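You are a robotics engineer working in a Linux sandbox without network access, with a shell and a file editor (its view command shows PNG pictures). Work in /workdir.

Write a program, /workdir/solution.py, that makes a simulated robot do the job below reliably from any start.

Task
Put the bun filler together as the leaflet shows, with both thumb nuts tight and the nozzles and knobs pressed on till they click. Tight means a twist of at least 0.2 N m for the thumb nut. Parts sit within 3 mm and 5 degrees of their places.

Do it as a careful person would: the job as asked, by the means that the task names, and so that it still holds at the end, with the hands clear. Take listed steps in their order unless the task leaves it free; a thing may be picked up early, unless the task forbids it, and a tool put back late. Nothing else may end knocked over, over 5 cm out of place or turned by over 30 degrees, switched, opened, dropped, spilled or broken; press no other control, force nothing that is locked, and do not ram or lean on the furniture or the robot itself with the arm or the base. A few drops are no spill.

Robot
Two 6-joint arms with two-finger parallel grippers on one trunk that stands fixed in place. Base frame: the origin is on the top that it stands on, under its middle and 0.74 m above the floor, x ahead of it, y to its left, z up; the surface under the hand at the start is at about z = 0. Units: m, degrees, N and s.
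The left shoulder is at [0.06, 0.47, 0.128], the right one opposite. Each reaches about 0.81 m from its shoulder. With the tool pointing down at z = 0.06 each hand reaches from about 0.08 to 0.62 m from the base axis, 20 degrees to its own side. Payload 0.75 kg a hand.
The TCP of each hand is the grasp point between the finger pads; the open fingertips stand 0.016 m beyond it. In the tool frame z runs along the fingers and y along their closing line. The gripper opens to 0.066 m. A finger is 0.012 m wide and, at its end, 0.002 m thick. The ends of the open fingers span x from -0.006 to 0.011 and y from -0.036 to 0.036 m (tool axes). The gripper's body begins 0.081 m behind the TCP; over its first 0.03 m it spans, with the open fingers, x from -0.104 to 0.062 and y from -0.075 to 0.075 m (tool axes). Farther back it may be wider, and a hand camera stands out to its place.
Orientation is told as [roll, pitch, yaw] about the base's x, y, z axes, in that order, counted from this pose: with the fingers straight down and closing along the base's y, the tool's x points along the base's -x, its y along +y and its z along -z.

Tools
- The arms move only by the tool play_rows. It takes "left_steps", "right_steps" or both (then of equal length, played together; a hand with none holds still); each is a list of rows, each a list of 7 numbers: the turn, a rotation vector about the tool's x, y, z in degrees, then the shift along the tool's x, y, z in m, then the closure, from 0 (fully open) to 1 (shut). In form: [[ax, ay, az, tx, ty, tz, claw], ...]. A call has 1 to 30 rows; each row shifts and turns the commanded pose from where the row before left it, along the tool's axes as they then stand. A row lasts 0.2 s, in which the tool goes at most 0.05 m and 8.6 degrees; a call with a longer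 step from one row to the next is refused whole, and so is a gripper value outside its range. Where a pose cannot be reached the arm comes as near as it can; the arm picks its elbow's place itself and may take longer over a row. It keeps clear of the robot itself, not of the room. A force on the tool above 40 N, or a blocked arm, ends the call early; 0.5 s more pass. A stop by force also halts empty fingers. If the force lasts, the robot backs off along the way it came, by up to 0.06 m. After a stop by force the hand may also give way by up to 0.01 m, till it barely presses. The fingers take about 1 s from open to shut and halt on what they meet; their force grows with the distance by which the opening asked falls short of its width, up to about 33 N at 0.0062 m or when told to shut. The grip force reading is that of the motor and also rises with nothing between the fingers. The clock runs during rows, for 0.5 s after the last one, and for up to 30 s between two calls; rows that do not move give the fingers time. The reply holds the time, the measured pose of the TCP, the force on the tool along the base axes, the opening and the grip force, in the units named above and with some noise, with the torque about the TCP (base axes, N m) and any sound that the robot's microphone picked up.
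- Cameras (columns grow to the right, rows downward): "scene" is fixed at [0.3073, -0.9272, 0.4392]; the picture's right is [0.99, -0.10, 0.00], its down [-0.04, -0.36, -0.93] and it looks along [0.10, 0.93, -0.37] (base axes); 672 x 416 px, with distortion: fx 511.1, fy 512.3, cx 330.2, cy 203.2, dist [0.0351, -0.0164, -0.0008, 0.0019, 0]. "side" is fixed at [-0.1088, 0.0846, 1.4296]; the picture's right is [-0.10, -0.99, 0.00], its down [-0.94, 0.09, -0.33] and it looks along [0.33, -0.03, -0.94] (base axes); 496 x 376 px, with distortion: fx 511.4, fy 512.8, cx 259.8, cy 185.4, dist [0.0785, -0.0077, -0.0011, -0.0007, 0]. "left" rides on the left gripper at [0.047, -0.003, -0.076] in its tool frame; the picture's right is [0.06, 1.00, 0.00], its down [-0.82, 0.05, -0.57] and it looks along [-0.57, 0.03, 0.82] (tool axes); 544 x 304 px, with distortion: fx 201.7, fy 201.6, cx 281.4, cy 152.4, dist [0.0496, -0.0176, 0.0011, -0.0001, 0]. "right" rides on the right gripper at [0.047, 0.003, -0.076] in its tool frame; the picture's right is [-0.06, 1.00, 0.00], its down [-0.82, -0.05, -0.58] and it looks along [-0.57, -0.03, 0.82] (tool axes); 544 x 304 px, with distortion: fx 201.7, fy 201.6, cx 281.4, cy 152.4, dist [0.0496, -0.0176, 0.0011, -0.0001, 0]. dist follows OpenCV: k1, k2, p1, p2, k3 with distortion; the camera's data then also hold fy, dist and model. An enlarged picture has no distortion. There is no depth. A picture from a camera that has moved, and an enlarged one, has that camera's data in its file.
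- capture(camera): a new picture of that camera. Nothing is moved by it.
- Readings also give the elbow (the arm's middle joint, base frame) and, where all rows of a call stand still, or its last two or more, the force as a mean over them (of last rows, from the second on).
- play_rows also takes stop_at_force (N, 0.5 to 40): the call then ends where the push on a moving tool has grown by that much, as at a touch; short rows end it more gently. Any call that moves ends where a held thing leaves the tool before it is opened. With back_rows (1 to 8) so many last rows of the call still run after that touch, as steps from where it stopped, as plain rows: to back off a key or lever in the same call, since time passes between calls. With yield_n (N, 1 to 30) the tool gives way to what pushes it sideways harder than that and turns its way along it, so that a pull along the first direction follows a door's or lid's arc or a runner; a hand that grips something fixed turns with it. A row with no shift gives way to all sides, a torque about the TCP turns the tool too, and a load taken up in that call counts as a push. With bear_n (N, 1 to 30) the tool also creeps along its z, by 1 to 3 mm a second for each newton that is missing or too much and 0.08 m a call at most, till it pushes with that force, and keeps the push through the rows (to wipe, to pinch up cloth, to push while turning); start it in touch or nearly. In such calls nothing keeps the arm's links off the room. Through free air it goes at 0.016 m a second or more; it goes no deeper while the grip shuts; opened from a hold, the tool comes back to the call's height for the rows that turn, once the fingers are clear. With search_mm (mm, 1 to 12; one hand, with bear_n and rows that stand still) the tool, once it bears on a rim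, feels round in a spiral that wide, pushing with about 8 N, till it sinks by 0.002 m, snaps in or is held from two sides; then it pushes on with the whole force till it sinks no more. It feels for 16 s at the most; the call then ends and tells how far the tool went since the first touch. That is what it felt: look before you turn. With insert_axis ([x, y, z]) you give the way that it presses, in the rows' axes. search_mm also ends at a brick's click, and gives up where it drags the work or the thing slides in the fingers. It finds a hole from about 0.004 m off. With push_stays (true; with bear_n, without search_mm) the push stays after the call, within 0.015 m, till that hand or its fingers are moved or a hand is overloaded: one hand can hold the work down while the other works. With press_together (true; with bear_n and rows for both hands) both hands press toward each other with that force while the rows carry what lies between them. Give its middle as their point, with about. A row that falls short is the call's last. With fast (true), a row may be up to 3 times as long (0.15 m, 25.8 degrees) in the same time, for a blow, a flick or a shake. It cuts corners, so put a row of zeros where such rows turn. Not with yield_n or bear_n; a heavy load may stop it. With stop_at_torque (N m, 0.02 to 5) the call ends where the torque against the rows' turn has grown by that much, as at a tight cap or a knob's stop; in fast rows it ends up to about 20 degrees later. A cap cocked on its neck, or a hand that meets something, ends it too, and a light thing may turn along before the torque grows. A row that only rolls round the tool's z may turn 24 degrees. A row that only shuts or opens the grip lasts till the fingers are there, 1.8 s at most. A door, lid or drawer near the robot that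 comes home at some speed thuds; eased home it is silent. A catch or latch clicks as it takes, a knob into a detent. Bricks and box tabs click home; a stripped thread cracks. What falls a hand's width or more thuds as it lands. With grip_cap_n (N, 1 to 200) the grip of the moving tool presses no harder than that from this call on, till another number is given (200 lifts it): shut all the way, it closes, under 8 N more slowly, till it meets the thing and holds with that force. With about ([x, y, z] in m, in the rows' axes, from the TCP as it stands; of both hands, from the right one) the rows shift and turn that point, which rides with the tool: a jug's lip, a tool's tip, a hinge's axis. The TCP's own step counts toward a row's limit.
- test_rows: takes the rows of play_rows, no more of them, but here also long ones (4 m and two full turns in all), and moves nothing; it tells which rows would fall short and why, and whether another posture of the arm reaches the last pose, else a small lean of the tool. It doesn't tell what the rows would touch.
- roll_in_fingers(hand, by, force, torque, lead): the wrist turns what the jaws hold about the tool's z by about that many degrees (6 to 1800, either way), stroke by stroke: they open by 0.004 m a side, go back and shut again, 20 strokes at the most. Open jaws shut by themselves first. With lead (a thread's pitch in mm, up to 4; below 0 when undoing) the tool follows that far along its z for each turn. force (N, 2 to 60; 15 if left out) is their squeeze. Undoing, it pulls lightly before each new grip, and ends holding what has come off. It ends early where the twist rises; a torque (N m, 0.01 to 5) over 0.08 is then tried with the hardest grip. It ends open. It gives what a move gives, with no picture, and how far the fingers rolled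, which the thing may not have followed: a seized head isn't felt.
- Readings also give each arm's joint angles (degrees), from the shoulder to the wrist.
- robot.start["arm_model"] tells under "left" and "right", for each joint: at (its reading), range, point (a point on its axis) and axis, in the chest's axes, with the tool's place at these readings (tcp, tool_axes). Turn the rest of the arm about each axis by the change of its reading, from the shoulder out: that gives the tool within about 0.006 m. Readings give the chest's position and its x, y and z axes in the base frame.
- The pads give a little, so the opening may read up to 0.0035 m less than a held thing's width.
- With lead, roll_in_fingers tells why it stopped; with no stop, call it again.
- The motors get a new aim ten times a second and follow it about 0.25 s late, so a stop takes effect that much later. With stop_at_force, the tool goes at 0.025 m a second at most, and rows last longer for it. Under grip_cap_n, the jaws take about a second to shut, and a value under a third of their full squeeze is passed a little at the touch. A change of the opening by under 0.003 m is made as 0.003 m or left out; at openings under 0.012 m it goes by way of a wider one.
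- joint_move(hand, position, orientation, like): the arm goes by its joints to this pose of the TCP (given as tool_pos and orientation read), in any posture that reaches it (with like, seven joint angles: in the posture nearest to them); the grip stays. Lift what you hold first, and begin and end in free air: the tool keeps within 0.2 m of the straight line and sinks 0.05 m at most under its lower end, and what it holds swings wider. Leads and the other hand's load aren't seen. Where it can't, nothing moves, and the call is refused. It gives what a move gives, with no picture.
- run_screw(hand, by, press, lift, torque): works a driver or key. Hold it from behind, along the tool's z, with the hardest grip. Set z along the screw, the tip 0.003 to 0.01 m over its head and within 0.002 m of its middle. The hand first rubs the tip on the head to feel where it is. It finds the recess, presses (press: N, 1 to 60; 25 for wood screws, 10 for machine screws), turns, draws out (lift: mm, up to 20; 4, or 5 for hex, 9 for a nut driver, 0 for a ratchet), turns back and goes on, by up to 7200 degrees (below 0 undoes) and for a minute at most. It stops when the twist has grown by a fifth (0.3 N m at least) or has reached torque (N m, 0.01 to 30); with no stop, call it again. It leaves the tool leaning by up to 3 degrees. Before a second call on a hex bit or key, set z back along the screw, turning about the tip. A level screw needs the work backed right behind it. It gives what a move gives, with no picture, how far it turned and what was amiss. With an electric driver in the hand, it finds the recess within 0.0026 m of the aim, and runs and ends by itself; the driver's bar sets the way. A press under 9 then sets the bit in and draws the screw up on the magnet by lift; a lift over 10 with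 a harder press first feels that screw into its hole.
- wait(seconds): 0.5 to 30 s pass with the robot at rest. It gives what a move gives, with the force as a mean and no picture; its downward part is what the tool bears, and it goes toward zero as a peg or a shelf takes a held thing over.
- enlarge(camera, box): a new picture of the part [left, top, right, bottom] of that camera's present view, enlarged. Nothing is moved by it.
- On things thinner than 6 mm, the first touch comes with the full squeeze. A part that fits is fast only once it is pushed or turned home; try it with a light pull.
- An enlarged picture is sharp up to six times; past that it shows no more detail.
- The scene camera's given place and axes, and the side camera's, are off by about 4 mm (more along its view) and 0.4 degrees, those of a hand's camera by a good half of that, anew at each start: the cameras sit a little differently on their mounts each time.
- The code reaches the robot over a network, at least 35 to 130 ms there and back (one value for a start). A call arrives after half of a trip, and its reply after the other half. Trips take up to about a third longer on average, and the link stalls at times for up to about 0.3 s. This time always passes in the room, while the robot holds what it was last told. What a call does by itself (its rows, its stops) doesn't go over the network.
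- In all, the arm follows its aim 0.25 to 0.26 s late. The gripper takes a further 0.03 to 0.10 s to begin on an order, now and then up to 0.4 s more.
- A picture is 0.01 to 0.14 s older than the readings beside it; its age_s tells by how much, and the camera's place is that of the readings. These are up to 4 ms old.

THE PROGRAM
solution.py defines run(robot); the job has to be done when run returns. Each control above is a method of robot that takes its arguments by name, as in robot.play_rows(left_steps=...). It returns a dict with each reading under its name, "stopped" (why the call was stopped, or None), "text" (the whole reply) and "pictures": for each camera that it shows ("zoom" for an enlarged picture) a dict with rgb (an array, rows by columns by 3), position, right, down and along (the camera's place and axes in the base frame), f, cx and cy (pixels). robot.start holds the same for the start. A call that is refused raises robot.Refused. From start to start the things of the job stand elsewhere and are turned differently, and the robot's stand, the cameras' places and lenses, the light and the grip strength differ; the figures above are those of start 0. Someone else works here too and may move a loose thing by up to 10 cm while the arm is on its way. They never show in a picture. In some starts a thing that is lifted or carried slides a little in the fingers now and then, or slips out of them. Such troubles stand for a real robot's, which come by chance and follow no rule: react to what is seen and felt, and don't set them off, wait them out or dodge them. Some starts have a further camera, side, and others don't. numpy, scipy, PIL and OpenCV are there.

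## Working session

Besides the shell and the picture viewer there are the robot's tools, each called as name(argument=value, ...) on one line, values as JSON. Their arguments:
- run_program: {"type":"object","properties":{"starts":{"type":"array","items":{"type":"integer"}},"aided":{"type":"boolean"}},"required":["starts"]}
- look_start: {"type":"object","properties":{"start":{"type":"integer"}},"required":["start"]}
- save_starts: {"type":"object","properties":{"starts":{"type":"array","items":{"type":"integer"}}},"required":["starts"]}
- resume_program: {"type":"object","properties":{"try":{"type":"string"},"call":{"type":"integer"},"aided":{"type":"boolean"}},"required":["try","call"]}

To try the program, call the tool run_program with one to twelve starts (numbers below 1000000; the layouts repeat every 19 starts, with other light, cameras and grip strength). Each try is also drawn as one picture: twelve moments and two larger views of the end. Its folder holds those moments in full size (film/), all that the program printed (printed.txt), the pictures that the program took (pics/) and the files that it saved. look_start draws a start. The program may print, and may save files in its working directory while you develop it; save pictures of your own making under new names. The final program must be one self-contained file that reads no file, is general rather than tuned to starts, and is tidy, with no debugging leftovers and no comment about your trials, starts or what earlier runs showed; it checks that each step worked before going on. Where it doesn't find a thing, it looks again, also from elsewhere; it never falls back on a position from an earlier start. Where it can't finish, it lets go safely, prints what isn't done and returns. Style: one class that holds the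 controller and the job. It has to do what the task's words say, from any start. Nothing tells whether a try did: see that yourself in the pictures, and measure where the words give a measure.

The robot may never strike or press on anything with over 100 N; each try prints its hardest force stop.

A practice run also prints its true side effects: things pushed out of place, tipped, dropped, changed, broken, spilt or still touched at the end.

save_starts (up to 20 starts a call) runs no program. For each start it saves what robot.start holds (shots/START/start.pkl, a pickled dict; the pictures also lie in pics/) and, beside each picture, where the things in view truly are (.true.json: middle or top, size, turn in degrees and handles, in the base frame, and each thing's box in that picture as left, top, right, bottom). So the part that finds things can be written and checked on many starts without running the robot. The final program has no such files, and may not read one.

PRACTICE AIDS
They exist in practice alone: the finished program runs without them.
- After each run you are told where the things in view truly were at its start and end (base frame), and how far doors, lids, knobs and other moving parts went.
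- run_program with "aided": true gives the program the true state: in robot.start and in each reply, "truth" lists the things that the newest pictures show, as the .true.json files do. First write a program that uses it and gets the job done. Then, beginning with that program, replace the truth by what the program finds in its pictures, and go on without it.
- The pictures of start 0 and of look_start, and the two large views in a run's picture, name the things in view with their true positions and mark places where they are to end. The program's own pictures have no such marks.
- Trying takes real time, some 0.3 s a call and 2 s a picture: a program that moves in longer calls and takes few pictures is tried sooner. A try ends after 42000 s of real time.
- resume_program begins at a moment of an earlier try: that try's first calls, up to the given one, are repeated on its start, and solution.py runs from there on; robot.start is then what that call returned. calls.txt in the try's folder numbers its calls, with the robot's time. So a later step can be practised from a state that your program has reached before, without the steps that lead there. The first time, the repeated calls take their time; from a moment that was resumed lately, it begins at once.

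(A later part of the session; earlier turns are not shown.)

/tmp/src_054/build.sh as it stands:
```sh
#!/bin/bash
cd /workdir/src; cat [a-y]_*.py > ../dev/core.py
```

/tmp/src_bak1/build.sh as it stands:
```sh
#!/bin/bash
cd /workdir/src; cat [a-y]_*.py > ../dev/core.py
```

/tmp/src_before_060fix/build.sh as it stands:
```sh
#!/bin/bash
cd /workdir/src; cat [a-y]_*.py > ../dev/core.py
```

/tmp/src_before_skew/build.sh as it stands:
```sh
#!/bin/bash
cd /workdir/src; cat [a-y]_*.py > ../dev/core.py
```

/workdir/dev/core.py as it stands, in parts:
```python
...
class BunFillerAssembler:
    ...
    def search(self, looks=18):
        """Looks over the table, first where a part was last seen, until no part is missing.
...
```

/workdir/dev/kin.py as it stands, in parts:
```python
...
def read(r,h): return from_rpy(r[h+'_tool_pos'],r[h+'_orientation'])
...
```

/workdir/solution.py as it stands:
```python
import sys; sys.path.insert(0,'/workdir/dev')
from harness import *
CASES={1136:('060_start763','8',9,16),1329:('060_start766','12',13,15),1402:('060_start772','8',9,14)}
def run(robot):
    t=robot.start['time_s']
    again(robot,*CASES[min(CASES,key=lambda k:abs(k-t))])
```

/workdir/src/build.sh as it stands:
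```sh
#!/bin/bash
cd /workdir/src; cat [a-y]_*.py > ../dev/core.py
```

```bash
cd /workdir; for r in "064 763" "065 766" "066 772"; do echo "== $r"; ./lg $r | grep -E "STEP|BEAR|PRESS|PLACED|TEXT|STOP|Error|PRINT|DONE|SINK False|stir|measure_seat|placement fit" | cut -c1-400; done
```

```text
== 064 763
[806 1137s] STEP 9 piston
[818 1151s] measure_seat fit q0.59 e256 [0. 0.3 -0. 0.1 0. -0.]
[821 1156s] stir from [-2.7 2.6 37.1] F [5.8, 4.6, 12.2]
[834 1172s] BEAR 15 False 6:-0.6,-0.5,36.2/5 9:-0.7,-0.7,36.0/9 12:-1.0,-1.0,31.3/11 12:-0.8,-0.9,27.5/14 12:-0.9,-0.7,22.8/13 12:-0.0,-0.1,19.6/16 12:0.4,0.1,15.1/17 12:0.2,0.3,10.0/17 12:0.3,0.4,6.2/17 12:0.1,0.0,3.2/16 12:0.5,0.1,0.9/16 0:0.3,0.5,-0.6/12
[839 1177s] PRESS 15 False 6:0.4,0.4,-0.5/12 9:0.1,0.4,-0.6/17 12:-0.6,-0.2,-1.0/18 15:-1.0,-0.4,-1.0/20 0:-0.9,-0.2,-1.1/10
[845 1183s] placement fit q0.52 e255 [0.1 0. 0.9 0. 0.1 -0.]
[845 1183s] PLACED piston [0. 0.1 0.8 0. 0.1 -0.] clicked False 
[845 1183s] STEP 10 piston
[857 1198s] measure_seat fit q0.65 e231 [0.3 -0.2 -0. -0.1 -0.2 -0.]
[860 1203s] stir from [-1.3 1.3 40.6] F [-1.6, 0.0, 8.6]
[862 1207s] stir from [-1.6 1.4 35.3] F [-0.5, 0.2, 11.6]
[871 1218s] BEAR 15 False 6:-1.2,-0.9,33.4/6 9:-1.4,-1.4,27.1/8 9:-1.6,-1.1,22.3/10 9:-0.9,-0.6,16.6/11 9:-0.7,-0.6,10.2/11 9:0.1,-0.2,3.8/13 9:1.3,1.0,2.1/20 0:1.4,1.3,1.8/10
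[876 1224s] PRESS 15 False 6:1.1,1.0,1.7/16 9:-0.2,0.0,1.3/14 12:-0.2,-0.1,1.3/19 15:-0.4,-0.2,1.2/24 0:-0.2,-0.1,1.1/12
[882 1230s] placement fit q0.46 e249 [0. -0.1 0.7 0.1 0.2 -0.]
[882 1230s] PLACED piston [-0.2 0.1 0.3 0.1 0.2 -0.] clicked False 
[882 1230s] STEP 11 rod guide
[894 1246s] measure_seat fit q0.50 e260 [-0.2 0.2 0.1 -0. 0. -0.]
[906 1261s] PRESS 15 False 6:-0.3,-0.8,0.3/4 9:-0.4,-0.8,0.1/12 12:-0.3,-0.8,0.0/14 15:-0.4,-0.9,-0.0/14 0:-0.3,-0.6,-0.2/12
[912 1267s] placement fit q0.69 e232 [0.1 -0.5 -0.6 -0.2 0.5 0.]
[912 1267s] PLACED rod guide [-0.2 -0.4 -0.9 -0.2 0.5 0.] clicked False 
[912 1267s] STEP 12 rod guide
[924 1285s] measure_seat fit q0.53 e198 [-0.3 0.2 0. -0.2 0.2 -0.]
[930 1294s] stir from [0.5 -0.3 7.2] F [0.9, 2.0, 4.4]
[936 1302s] PRESS 15 False 6:-0.9,0.0,0.4/17 9:-0.9,0.0,0.5/10 12:-1.0,-0.1,0.5/11 15:-0.9,0.0,0.5/15 0:-0.5,0.3,0.3/7
[942 1309s] placement fit q0.64 e242 [-0.1 -0.5 0.4 0.1 0.1 -0.]
[942 1309s] PLACED rod guide [-0.3 -0.3 0. 0.1 0.1 -0.] clicked False 
[942 1309s] STEP 13 push bar
[973 1358s] measure_seat fit q0.59 e165 [-0. -0. 0. -0.1 -0.1 -0.]
[973 1358s] measure_seat fit q0.49 e32 [-0.3 0.2 0. -0.2 -0.2 -0.]
[979 1368s] PRESS 6 False 6:-0.7,-1.0,2.4/7 0:-1.6,-1.4,2.5/1
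[985 1374s] placement fit q0.75 e309 [0.5 -0.1 0.2 1.8 -0.2 -0.5]
[985 1374s] PLACED push bar [0.1 -0. -0.6 1.8 -0.2 -0.5] clicked False 
[985 1374s] STEP 14 knob
[997 1391s] measure_seat fit q0.70 e46 [-0.1 0.2 0. -0.1 -0.1 0.]
[1000 1396s] stir from [-0.2 -0.8 5.7] F [0.7, 1.4, 4.5]
[1004 1402s] TEXT ['heard: snap'] ['heard']
[1005 1403s] PRESS 27 True 6:-0.8,-0.4,2.4/6 9:-0.8,-0.2,2.0/8 12:-0.7,-0.2,1.2/18 0:0.1,0.7,0.9/12
[1011 1410s] placement fit q0.63 e273 [0.6 -0.3 1.7 -0.1 -0.3 0.]
[1011 1410s] PLACED knob [0. 0. 1. -0.1 -0.3 0.] clicked True 
[1011 1410s] STEP 15 knob
[1023 1431s] measure_seat fit q0.83 e42 [0.1 -0. 0. -0.1 0.1 -0.]
[1031 1441s] TEXT ['heard: snap'] ['heard']
[1032 1442s] PRESS 27 True 6:-0.8,-0.4,1.4/12 6:-1.0,-0.2,1.4/12 9:-0.5,0.1,1.2/11 12:-0.4,-0.0,1.1/14 15:-0.4,0.2,0.0/17 0:-0.5,0.2,-0.2/12
[1038 1449s] placement fit q0.68 e273 [0.5 0.3 0.7 -0.1 0.6 -0.]
[1038 1449s] PLACED knob [-0.1 0.3 0.1 -0.1 0.6 -0.] clicked True 
[1038 1449s] DONE 16
== 065 766
[992 1329s] STEP 13 push bar
[1006 1350s] measure_seat fit q0.44 e98 [0.6 -0.2 0. 0. 0.4 0.]
[1006 1350s] measure_seat fit q0.56 e149 [0.1 0.2 -0. 0.2 -0. 0.]
[1009 1355s] stir from [0.1 1.5 24.3] F [9.1, -9.4, 2.5]
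[1011 1360s] stir from [0.4 1.8 20.4] F [11.8, -12.4, 9.7]
[1014 1365s] BEAR 6 False 6:0.7,1.2,18.7/4 0:0.8,1.1,18.7/4
[1014 1365s] SINK False [-1.1 0.8 18.7] F [-3.7, 5.0, 4.2]
[1018 1367s] measure_seat fit q0.45 e108 [0.7 -0. 0. -0.1 0.4 0.]
[1018 1367s] measure_seat fit q0.56 e141 [0. 0.1 -0. 0. -0.1 0.]
[1020 1371s] stir from [1.2 0.2 24.7] F [13.4, -15.9, 4.2]
[1024 1378s] PRESS 6 False 6:-0.0,0.6,0.0/3 0:-0.0,0.5,0.1/-0
[1030 1384s] placement fit q0.78 e290 [0.6 -1.1 -0.6 1. 0.8 0.]
[1030 1384s] PLACED push bar [-0.4 -0.8 0.4 1. 0.8 0.] clicked False 
[1030 1384s] STEP 14 knob
[1058 1427s] measure_seat fit q0.81 e52 [0. -0.1 0. 0. -0. -0.]
[1066 1436s] TEXT ['heard: snap'] ['heard']
[1067 1438s] PRESS 27 True 6:-1.4,1.5,0.8/6 6:-0.7,0.6,0.6/5 9:-0.2,0.0,0.4/11 12:-0.1,0.2,-0.5/10 0:1.5,-0.9,-0.8/14
[1073 1443s] placement fit q0.73 e273 [-0.6 -0. 0.5 -0. -0.5 0.]
[1073 1443s] PLACED knob [-0.2 0.3 -0. -0. -0.5 0.] clicked True 
[1073 1443s] DONE 15
== 066 772
[1114 1402s] STEP 9 piston
[1126 1417s] measure_seat fit q0.55 e162 [-0.3 -0.3 -0. -0.2 0.3 0.]
[1129 1421s] stir from [-0.4 -0. 40.1] F [10.1, 11.2, 4.5]
[1140 1434s] BEAR 15 False 6:0.2,-0.0,39.1/10 9:-0.8,-1.8,38.6/15 12:-1.4,-2.4,35.0/11 12:-1.2,-1.8,29.5/12 12:-0.8,-1.6,23.1/12 12:0.7,0.7,20.2/18 12:1.4,1.2,16.1/18 12:1.0,1.1,7.7/16 12:0.7,0.5,0.2/17 0:0.8,0.5,0.0/11
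[1145 1439s] PRESS 15 False 6:0.3,-0.2,-0.1/8 9:-0.8,-1.4,-0.6/10 12:-1.0,-1.6,-0.7/12 15:-1.2,-1.8,-0.7/16 0:-0.9,-1.1,-0.7/12
[1151 1446s] placement fit q0.31 e205 [-0.1 -0.1 0.3 0.4 -0.2 0.]
[1151 1446s] PLACED piston [-0.2 0.1 -0. 0.4 -0.2 0.] clicked False 
[1151 1446s] STEP 10 piston
[1163 1462s] measure_seat fit q0.52 e266 [-0.2 0.2 -0. -0.2 0.4 0.]
[1165 1466s] stir from [-1.1 0.2 40.5] F [9.1, 10.3, 5.7]
[1168 1472s] stir from [-1.5 1.9 26.3] F [6.1, 7.5, 12.9]
[1180 1486s] BEAR 15 False 6:-0.2,-0.1,24.6/6 9:-0.2,-0.3,22.9/13 9:-0.0,-0.2,19.9/11 9:-0.1,-0.1,17.1/12 9:-0.1,-0.3,14.3/13 9:-0.2,-0.2,11.9/13 9:0.0,-0.2,10.1/13 9:-0.1,-0.1,8.2/12 9:-0.1,0.0,5.4/12 9:0.1,-0.4,2.4/14 0:0.1,-0.1,0.6/12
[1185 1491s] PRESS 15 False 6:0.1,-0.1,0.5/9 9:0.2,-0.1,0.5/18 12:-0.3,-0.8,0.3/14 15:-0.3,-0.8,0.2/23 0:-0.4,-0.8,0.4/8
[1191 1497s] placement fit q0.56 e255 [-0. -0.1 0.9 -0.1 0.1 -0.]
[1191 1497s] PLACED piston [-0. -0.1 0.8 -0.1 0.1 -0.] clicked False 
[1191 1497s] STEP 11 rod guide
[1203 1513s] measure_seat fit q0.53 e261 [-0.3 -0.5 0.1 -0.4 0.3 -0.]
[1214 1527s] PRESS 15 False 6:0.5,0.2,-0.6/5 6:0.5,0.2,-0.7/12 9:0.5,0.3,-0.7/17 12:0.5,0.2,-0.7/16 15:0.5,0.0,-0.8/19 0:0.5,0.2,-0.8/2
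[1220 1532s] placement fit q0.58 e227 [-0.2 -0.6 -0.4 -0.5 -0.1 0.]
[1220 1532s] PLACED rod guide [-0.1 -0.6 -0.3 -0.5 -0.1 0.] clicked False 
[1220 1532s] STEP 12 rod guide
[1234 1552s] measure_seat fit q0.59 e266 [-0.3 0.3 0.1 -0.1 0.1 -0.]
[1245 1567s] PRESS 15 False 6:0.6,0.7,-0.5/8 9:0.6,0.6,-0.6/10 12:0.5,0.3,-0.5/13 15:0.6,0.3,-0.6/16 0:0.6,0.4,-0.4/3
[1251 1572s] placement fit q0.51 e234 [0.1 -0.4 0. 0.3 0. -0.]
[1251 1572s] PLACED rod guide [-0.2 -0.1 -0.3 0.3 0. -0.] clicked False 
[1251 1572s] STEP 13 push bar
[1264 1590s] measure_seat fit q0.54 e112 [-0.4 0.3 0.1 -0.2 -0.2 0.]
[1264 1590s] measure_seat fit q0.50 e90 [0.1 -0.1 0. 0.2 0.1 0.]
[1270 1599s] PRESS 6 False 6:0.3,0.3,1.0/9 0:0.1,0.3,1.1/6
[1276 1606s] placement fit q0.68 e308 [-0.3 0.3 -0.6 0.1 -0.2 0.9]
[1276 1606s] PLACED push bar [0.1 0.2 -0.2 0.1 -0.2 0.9] clicked False 
[1276 1606s] DONE 14
```

```bash
cd /workdir; bash src/build.sh; (python -m pyflakes dev/core.py 2>&1 | head); python - <<'E'
import ast,re,collections
s=open('/workdir/dev/core.py').read(); t=ast.parse(s)
names=[n.name for n in ast.walk(t) if isinstance(n,(ast.FunctionDef,ast.ClassDef))]
for n in t.body:
    if isinstance(n,ast.Assign):
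        names+=[x.id for tg in n.targets for x in ast.walk(tg) if isinstance(x,ast.Name)]
print('unused',[n for n in set(names) if len(re.findall(r'\b'+n+r'\b',s))<2])
print('classes',[n.name for n in ast.walk(t) if isinstance(n,ast.ClassDef)],len(s.splitlines()),max(map(len,s.splitlines())))
print([l.strip() for l in s.splitlines() if re.search(r'open\(|pickle|truth|print\(|imwrite|trial|start 0',l)])
# unused locals
for f in ast.walk(t):
    if isinstance(f,ast.FunctionDef):
        st={x.id for x in ast.walk(f) if isinstance(x,ast.Name) and isinstance(x.ctx,ast.Store)}|{a.arg for a in f.args.args}
        ld={x.id for x in ast.walk(f) if isinstance(x,ast.Name) and isinstance(x.ctx,ast.Load)}
        if st-ld-{'_','self'}: print(f.name,st-ld-{'_','self'})
E
sed -n '/def measure_seat/,/# -* taking and leaving/p;/# -* fitting parts/,/def grip_is_sound/p;/def fetch/,/def fitted/p' dev/core.py
```

```text
python3.13: No module named pyflakes
unused ['__init__']
classes ['BunFillerAssembler'] 1900 120
['trials = start @ twist(random.normal(size=(1500 // len(starts), 6)) @ root.T * 0.3 ** number)', 'kept += list(trials[np.argsort(-match(view, tile, slack, trials, edges))[:4 // len(starts)]])', 'trials = pose(place=spots) @ stance', 'scores = match(view, view.tiles[0], slack, trials, edges, 70)', 'found.append((scores.max(), trials[scores.argmax()]))', 'print("Setback:", setback)', 'print("Not fitted: " + ", ".join(left) if left else "The bun filler is put together.")']
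    def measure_seat(self, hand, step, view):
        """Where the step's seat is, from the filler as it stands and, above the gate, from the mates."""
        arm, seated, filler = self.arms[hand], self.seated(), self.measure_filler(hand, view, step.seat)
        seat, tops = pose(place=(filler @ step.seat)[:3, 3]) @ spin(Z, heading(filler)), []
        for mate in seated if arm.held and self.height(hand, seat) > step.gate else ():
            if mate.kind.name == step.mate and length((mate.pose - step.seat)[:2, 3]) < 0.03:
                bodies = [(thing.kind.shapes, filler @ thing.pose) for thing in seated if thing is not mate]
                bodies += [(step.kind.shapes, self.held_pose(hand))]
                seen = fit(view, mate.kind.shapes, filler @ mate.pose, doubt((0.7, 0.7, 0.2), 0.5), bodies)
                tops.append((inverse(seat) @ seen.pose @ lift(step.gate + (step.seat - mate.pose)[Z, 3]))[:2, 3])
        if tops:
            turn = np.arctan((tops[1] - tops[0])[Y] / (tops[1] - tops[0])[X]) if len(tops) == 2 else 0
            seat = seat @ shift(*np.mean(tops, 0), 0) @ spin(Z, turn)
        return seat

    def line_up(self, hand, step):
        """Measures the held part and its seat in one picture; gives the seat."""
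        seat, corners = self.base @ step.seat, step.kind.frame * (1.2, 1.2, 1)
        if step.aside and self.height(hand, seat) > step.gate:
            nearer = -np.sign(seat[X, Y]) * step.aside
            self.glide(hand, self.holding_at(hand, seat @ shift(0, nearer, step.over + 0.015)))
        mouth = moved(seat @ lift(step.gate), step.kind.shapes[0].box * (1.2, 1.2, 0))
        view = self.look(hand, np.vstack([moved(self.held_pose(hand), corners), mouth]))
        self.measure_hold(hand, view)
        if not self.grip_is_sound(hand, step):
            raise RuntimeError(f"the {step.kind.name} has shifted too far in the fingers")
        return self.measure_seat(hand, step, view)

    def view_seat(self, hand, thing, seat):
        """A view of a released part from aside, and from away from where the present task has gone wrong."""
        kind, middle, bodies = thing.kind, middle_of(thing.kind, seat), self.bodies([thing])
        reach = length(kind.shapes[0].box[0] - kind.shapes[0].box[-1]) / 2
        postures = np.vstack([self.viewpoints(hand, middle, distance + reach, (0, 15, 30), 0.025)
                              for distance in (0.13, 0.18)])
        spent = np.reshape([(tool_at(side, q) @ self.arms[side].mount)[:3, 3] for side, q in self.mishaps], (-1, 3))

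        def merit(q):
            tool = tool_at(hand, q)
            view = Record(pose=tool @ self.arms[hand].mount,
                          bodies=[([FINGER], tool @ T) for T in finger_poses(FULL_OPENING)])
            ray = view.pose[:3, 3] - middle
            return (outline(view, kind.shapes, seat, bodies)[2].sum() * length(ray[:2]) / length(ray) ** 2
                    * length(view.pose[:3, 3] - spent).min(initial=0.15) / (2 + np.abs(q - self.joints(hand)).max()))

        if len(postures):
            self.travel(hand, tool_at(hand, max(postures[::len(postures) // 40 + 1], key=merit)))
            self.set_opening(hand, FULL_OPENING)
        return self.look(hand, moved(seat, kind.frame * 1.3))

    def placement(self, hand, thing, step):
        """The pose of a released part against its seat, from the first of several views that shows it."""
        kind = thing.kind
        for _ in range(3):
            view = self.view_seat(hand, thing, self.base @ step.seat)
            thing.state, thing.pose = "loose", self.base @ step.seat
            filler = self.measure_filler(hand, view, step.seat)
            seat = filler @ step.seat
            bodies = [(BASE, filler)] + [(other.kind.shapes, filler @ other.pose) for other in self.seated()]
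            found = fit(view, kind.shapes, seat, doubt((0.5, 0.5, 1.5), (1, 1, 0.5)), bodies)
            raised = seek(view, kind.shapes, seat @ lift(4 * MM), doubt((1, 1, 5), (3, 3, 1)), bodies)
            found = raised if raised.quality > found.quality + 0.06 else found
            if found.quality * min(colour_share(view, kind, found.pose, bodies) / 0.65, 1) > 0.3:
                break
            self.mishaps.append((hand, self.joints(hand)))
        else:
            self.seat_empty = True
            self.lose(thing, seat, "is not at its seat")
        error, sight = inverse(seat) @ found.pose, unit((inverse(seat) @ view.pose)[:3, 3] - (0, 0, kind.height / 2))
        depth = middle_of(kind, error)[:2] @ sight[:2] / max(sight[:2] @ sight[:2], 0.3)
        return shift(*-sight * np.clip(depth, -6 * MM, 6 * MM)) @ error

    # ------------------------------------------------------------ taking and leaving parts
    # ------------------------------------------------------------ fitting parts

    def press(self, hand, home, force, floor=-4 * MM):
        """Pushes the tool toward home, harder while nothing gives, and eases off at that force, a click or the floor.

        A close fit jams under a side load, so the aim is moved against the way that the tool strays.
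        """
        aim, push, height = np.zeros(2), 6, self.miss(hand, home)[Z]
        while push < force + 3 and height > floor and not self.clicked:
            if not self.follow(hand, [joints_for(hand, shift(*aim, max(height - MM, 0)) @ home)], min(push, force)):
                break
            miss = self.miss(hand, home)
            aim = np.clip(aim - miss[:2], -8 * MM, 8 * MM)
            push, height = push + 3 * (miss[Z] > height - 1.5 * MM), miss[Z]
        self.follow(hand, [joints_for(hand, lift(max(self.miss(hand, home)[Z] - MM, 0)) @ home)] * 2, push=0.5)

    def stir(self, hand, target, radius):
        """Rubs the held part round a small circle while it bears lightly on what stops it."""
        angle = np.arange(1, 13) * np.pi / 3
        radii = radius * np.minimum(np.arange(12)[::-1] / 3, 1)
        circle = shift(radii * np.cos(angle), radii * np.sin(angle), 0) @ target
        self.follow(hand, joints_for(hand, circle), push=1)

    def sink(self, hand, seat, bottom, force):
        """Lowers the held part to a height over its seat.  False if something holds it up."""
        home, floor = self.holding_at(hand, seat), bottom + 2.5 * MM
        for _ in range(30):
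            if self.clicked or self.height(hand, seat) < floor:
                return True
            goal = max(self.height(hand, seat) - 0.01, bottom - 2 * MM)
            self.glide(hand, lift(goal) @ home, 0.25, free=False)
            stuck = self.height(hand, seat)
            if stuck > max(goal + 3 * MM, floor):
                self.stir(hand, lift(max(stuck - 5 * MM, bottom - 2 * MM)) @ home, 1.5 * MM)
                freed = max(stuck - 2.5 * MM, floor)
                if self.height(hand, seat) > freed:
                    self.press(hand, home, force, floor)
                if self.height(hand, seat) > freed and not self.clicked:
                    return False
        return False

    def insert(self, hand, step):
        """Works the held part down onto its seat, or to the start of its thread; gives the seat."""
        kind = step.kind
        bottom = {"set": 0, "click": CATCH_HEIGHT, "screw": THREAD_LENGTH}[step.finish]
        self.travel(hand, lift(step.over + 0.022) @ self.holding_at(hand, self.base @ step.seat))
        seat = self.line_up(hand, step)
        if step.over > step.gate:
            self.settle(hand, lift(step.over + 6 * MM) @ self.holding_at(hand, seat), (1.8, 3), 3)
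        for attempt in range(12):
            dx, dy, turn = self.random.normal(size=3) * min(attempt // 2, 3) * 0.4
            aim = seat @ shift(dx * MM, dy * MM, 0) @ spin(Z, 0 if kind.turned else turn * DEG)
            if self.height(hand, seat) > step.gate:
                self.settle(hand, lift(step.gate + 4 * MM) @ self.holding_at(hand, aim), (1.2, 2.5))
            if not self.sink(hand, aim, bottom, 6 if kind.top is None or bottom else 21 if attempt else 15):
                stuck = self.height(hand, seat)
                clear = step.gate + 0.012 if stuck > step.gate - 5 * MM else stuck + 5 * MM
                self.glide(hand, lift(clear) @ self.holding_at(hand, seat), free=False)
                seat = self.line_up(hand, step)
                continue
            if step.finish != "screw":
                force = 27 if step.finish == "click" else 6 if kind.top is None else 15
                self.press(hand, self.holding_at(hand, aim), force)
            return seat
        raise RuntimeError(f"the {kind.name} does not go in")

    def grip_is_sound(self, hand, step):
    def fetch(self, step):
        """Gets a part for the step into a hand that can take it to its seat."""
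        if self.lacks(step.kind):
            self.search()
        if self.lacks(step.kind):
            self.seat_empty = False
            raise RuntimeError(f"one {step.kind.name} is not to be seen")
        for _ in range(4):
            loose = [thing for thing in self.things if thing.kind is step.kind and thing.state == "loose"]
            in_the_way = [thing for thing in loose if on_filler(thing.kind, thing.pose)]
            moves = [move for thing in in_the_way or loose for move in [self.plan(thing, step)] if move]
            if not moves:
                self.lose(loose[0], loose[0].pose, "cannot be reached where it was seen")
            move = min(moves, key=lambda option: option.cost)
            self.pick_up(move)
            if not move.direct:
                self.put_down(move)
            elif self.grip_is_sound(move.hand, step):
                return
            else:
                self.set_aside(move.hand)
        raise RuntimeError(f"the {step.kind.name} cannot be brought into a good grip")

    def left_at_seat(self, step):
        """A part that is on its stud or has clicked, or one that was lost over the seat and so may stand there."""
        seat = self.base @ step.seat
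        for thing in self.things:
            if thing.state == "loose" and thing.kind is step.kind and (step.finish == "screw" or self.clicked):
                if length((thing.pose - seat)[:3, 3]) < THREAD_LENGTH + 3 * MM:
                    return thing
        lost_here = self.lacks(step.kind) and self.last_seen is not None and length(self.last_seen - seat[:2, 3]) < 0.03
        if self.seat_empty or not lost_here:
            return None
        self.last_seen = None
        self.things.append(Record(kind=step.kind, pose=seat, state="loose"))
        return self.things[-1]

    def secure(self, thing, step, proven=False):
        """Makes sure that a released part is home: by sight, and by its click or its twist unless already proven."""
        for force in (24, 27, 30, None):
            error = self.placement(self.hand, thing, step)
            thing.pose = at_rest(thing.kind, self.base @ step.seat @ error)
            miss = middle_of(thing.kind, error) - middle_of(thing.kind, np.eye(4))
            upright, slack = error[Z, Z] > np.cos(4.2 * DEG), 2 * MM * self.clicked
            home = upright and length(miss[:2]) < 2.5 * MM + slack and miss[Z] < 2.2 * MM + slack
            viewpoint = self.hand, self.joints(self.hand)
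            if home and (proven or step.finish == "set" or step.finish == "click" and self.clicked):
                thing.state, thing.pose, thing.hand = "seated", step.seat, self.hand
                return
            if force and step.finish == "screw" and miss[Z] < THREAD_LENGTH + 3 * MM:
                proven = self.tighten(thing, step)
            elif force and thing.kind.top is not None and miss[Z] < step.gate and (upright or force < 25):
                self.press_top(thing, step, force)
            else:
                raise RuntimeError(f"the {thing.kind.name} is not home")
            self.mishaps.append(viewpoint)

    def carry_out(self, step):
        thing = self.left_at_seat(step)
        if thing is None:
            self.fetch(step)
            thing, self.clicked, self.seat_empty = self.arms[self.hand].held, False, False
            self.release(self.hand, self.insert(self.hand, step))
        self.secure(thing, step)
        self.seat_empty = True

    def fitted(self, step):
```

```bash
cd /workdir && cp dev/core.py solution.py && python -m py_compile solution.py && wc -l solution.py && head -40 solution.py && tail -30 solution.py && nproc
```

```text
1900 solution.py
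"""Puts the bun filler together with two arms and their hand cameras.

Every part is a geometric model whose outline is fitted to the edges in a picture.  The filler's
base is the calibration target for the arms, and each part is lined up with its seat by measuring
both of them in the same picture.  Lengths are in metres unless a table says millimetres.
"""
import re
from types import SimpleNamespace as Record

import cv2
import numpy as np
from scipy.ndimage import distance_transform_edt
from scipy.sparse.csgraph import dijkstra
from scipy.spatial import ConvexHull
from scipy.spatial.transform import Rotation

MM = 0.001
DEG = np.pi / 180
X, Y, Z = range(3)
HANDS = ("left", "right")


# ---------------------------------------------------------------- poses (4 x 4, may be stacked)

def pose(axes=np.eye(3), place=(0, 0, 0)):
    axes, place = np.asarray(axes, float), np.asarray(place, float)
    T = np.zeros(np.broadcast_shapes(axes.shape[:-2], place.shape[:-1]) + (4, 4))
    T[..., :3, :3], T[..., :3, 3], T[..., 3, 3] = axes, place, 1
    return T


def shift(x, y, z):
    return pose(place=np.stack(np.broadcast_arrays(x, y, z), -1))


def spin(axis, angle):
    i, j = (axis + 1) % 3, (axis + 2) % 3
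    T = np.tile(np.eye(4), np.shape(angle) + (1, 1))
    T[..., i, i] = T[..., j, j] = np.cos(angle)
    T[..., j, i], T[..., i, j] = np.sin(angle), -np.sin(angle)
        self.mishaps = []
        for attempt in range(ATTEMPTS):
            try:
                if attempt:
                    self.let_go()
                action(*arguments)
                return True
            except (RuntimeError, ValueError, self.robot.Refused) as setback:
                print("Setback:", setback)
                self.mishaps += [(self.hand, self.joints(self.hand))] if self.hand else []
        return False

    def work(self):
        if self.persist(self.get_bearings) and self.persist(self.search):
            self.persist(self.make_room)
            for _ in range(2 * len(STEPS)):
                if not (self.open_steps() or self.jolted) or not self.persist(self.advance):
                    break
        self.persist(self.park)
        left = [step.kind.name for step in self.open_steps()]
        print("Not fitted: " + ", ".join(left) if left else "The bun filler is put together.")

    def park(self):
        self.let_go()
        for hand in HANDS:
            self.move_clear(hand, self.home(hand))


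def run(robot):
    BunFillerAssembler(robot).work()
2
```

run_program(starts=[962,955], aided=false)

```text
start 962: the program ran to its end; ended at 1767 s after 1350 calls; force stops 0; side effects: none; picture: runs/067_start962/film.png
truly, at the start (base frame, m): filler base middle [0.437, 0.015, 0.076], turned -90.0 degrees; inlet valve middle [0.277, 0.172, 0.011], turned -1.0 degrees; outlet valve middle [0.257, -0.146, 0.011], turned 178.0 degrees; pump barrel middle [0.407, 0.257, 0.035], turned 13.0 degrees; piston middle [0.574, -0.354, 0.044], turned 24.0 degrees; rod guide middle [0.079, -0.09, 0.008], turned -19.0 degrees; inlet valve middle [0.199, 0.201, 0.011], turned 51.0 degrees; outlet valve middle [0.26, 0.046, 0.011], turned -124.0 degrees; pump barrel middle [0.397, 0.4, 0.035], turned -60.0 degrees; piston middle [0.248, -0.374, 0.044], turned 115.0 degrees; rod guide middle [0.487, -0.249, 0.008], turned 170.0 degrees; clamp plate middle [0.172, 0.305, 0.005], turned 179.0 degrees; push bar middle [0.13, 0.004, 0.007], turned -16.0 degrees; hopper lid middle [0.513, 0.318, 0.018], turned 89.0 degrees; thumb nut middle [0.409, -0.455, 0.011], turned 42.0 degrees; nozzle middle [0.499, -0.342, 0.018], turned -91.0 degrees
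truly, at the end (base frame, m): filler base middle [0.437, 0.016, 0.076], turned -90.0 degrees; inlet valve middle [0.454, -0.072, 0.047], turned -16.0 degrees; outlet valve middle [0.398, -0.018, 0.047], turned 179.0 degrees; pump barrel middle [0.453, -0.018, 0.071], turned 0.0 degrees; piston middle [0.453, -0.018, 0.108], turned 57.0 degrees; rod guide middle [0.453, -0.073, 0.108], turned -52.0 degrees; inlet valve middle [0.454, -0.017, 0.047], turned 52.0 degrees; outlet valve middle [0.398, -0.071, 0.047], turned -155.0 degrees; pump barrel middle [0.454, -0.072, 0.071], turned -105.0 degrees; piston middle [0.453, -0.072, 0.108], turned 171.0 degrees; rod guide middle [0.454, -0.018, 0.108], turned -124.0 degrees; clamp plate middle [0.454, -0.045, 0.048], turned -90.0 degrees; push bar middle [0.454, -0.045, 0.135], turned -90.0 degrees; hopper lid middle [0.442, 0.127, 0.161], turned 59.0 degrees; thumb nut middle [0.455, 0.04, 0.063], turned 109.0 degrees; nozzle middle [0.398, -0.018, 0.07], turned -167.0 degrees
Setback: the clamp plate is not between the fingers
Setback: the clamp plate is not home
Setback: the thumb nut is not between the fingers
The bun filler is put together.

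start 955: the program ran to its end; ended at 1741 s after 1170 calls; force stops 0; side effects: none; picture: runs/067_start955/film.png
truly, at the start (base frame, m): filler base middle [0.38, -0.033, 0.076], turned -94.0 degrees; inlet valve middle [0.154, 0.005, 0.011], turned -145.0 degrees; outlet valve middle [0.378, 0.269, 0.011], turned 176.0 degrees; pump barrel middle [0.268, 0.364, 0.035], turned -159.0 degrees; piston middle [0.48, -0.294, 0.044], turned 78.0 degrees; rod guide middle [0.497, -0.156, 0.008], turned 106.0 degrees; inlet valve middle [0.186, 0.052, 0.011], turned 104.0 degrees; outlet valve middle [0.256, 0.091, 0.011], turned 81.0 degrees; pump barrel middle [0.354, 0.196, 0.035], turned -122.0 degrees; piston middle [0.402, -0.389, 0.044], turned 156.0 degrees; rod guide middle [0.495, -0.418, 0.008], turned 90.0 degrees; clamp plate middle [0.142, 0.208, 0.005], turned -124.0 degrees; push bar middle [0.412, 0.349, 0.007], turned 78.0 degrees; hopper lid middle [0.617, 0.266, 0.018], turned 71.0 degrees; thumb nut middle [0.304, -0.37, 0.011], turned -21.0 degrees; nozzle middle [0.251, -0.194, 0.018], turned 25.0 degrees
truly, at the end (base frame, m): filler base middle [0.38, -0.033, 0.076], turned -94.0 degrees; inlet valve middle [0.396, -0.067, 0.047], turned 166.0 degrees; outlet valve middle [0.336, -0.118, 0.047], turned 113.0 degrees; pump barrel middle [0.395, -0.068, 0.071], turned 178.0 degrees; piston middle [0.392, -0.122, 0.108], turned 101.0 degrees; rod guide middle [0.395, -0.068, 0.108], turned 132.0 degrees; inlet valve middle [0.392, -0.121, 0.047], turned 71.0 degrees; outlet valve middle [0.339, -0.064, 0.048], turned 78.0 degrees; pump barrel middle [0.392, -0.122, 0.071], turned -42.0 degrees; piston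 middle [0.395, -0.068, 0.108], turned -161.0 degrees; rod guide middle [0.392, -0.122, 0.108], turned 132.0 degrees; clamp plate middle [0.393, -0.095, 0.048], turned -93.0 degrees; push bar middle [0.394, -0.095, 0.135], turned 87.0 degrees; hopper lid middle [0.391, 0.078, 0.161], turned 37.0 degrees; thumb nut middle [0.388, -0.179, 0.063], turned 29.0 degrees; nozzle middle [0.339, -0.063, 0.07], turned -41.0 degrees
Setback: the barrel is not between the fingers
Setback: the clamp plate has shifted too far in the fingers
The bun filler is put together.
```

```bash
cd /workdir && cmp dev/core.py solution.py && ls runs/067_start962 runs/067_start955 && cat runs/067_start962/printed.txt runs/067_start955/printed.txt
```

```text
runs/067_start955:
calls.txt
film
film.png
pics
printed.txt
solution.py

runs/067_start962:
calls.txt
film
film.png
pics
printed.txt
solution.py
Setback: the clamp plate is not between the fingers
Setback: the clamp plate is not home
Setback: the thumb nut is not between the fingers
The bun filler is put together.
Setback: the barrel is not between the fingers
Setback: the clamp plate has shifted too far in the fingers
The bun filler is put together.
```

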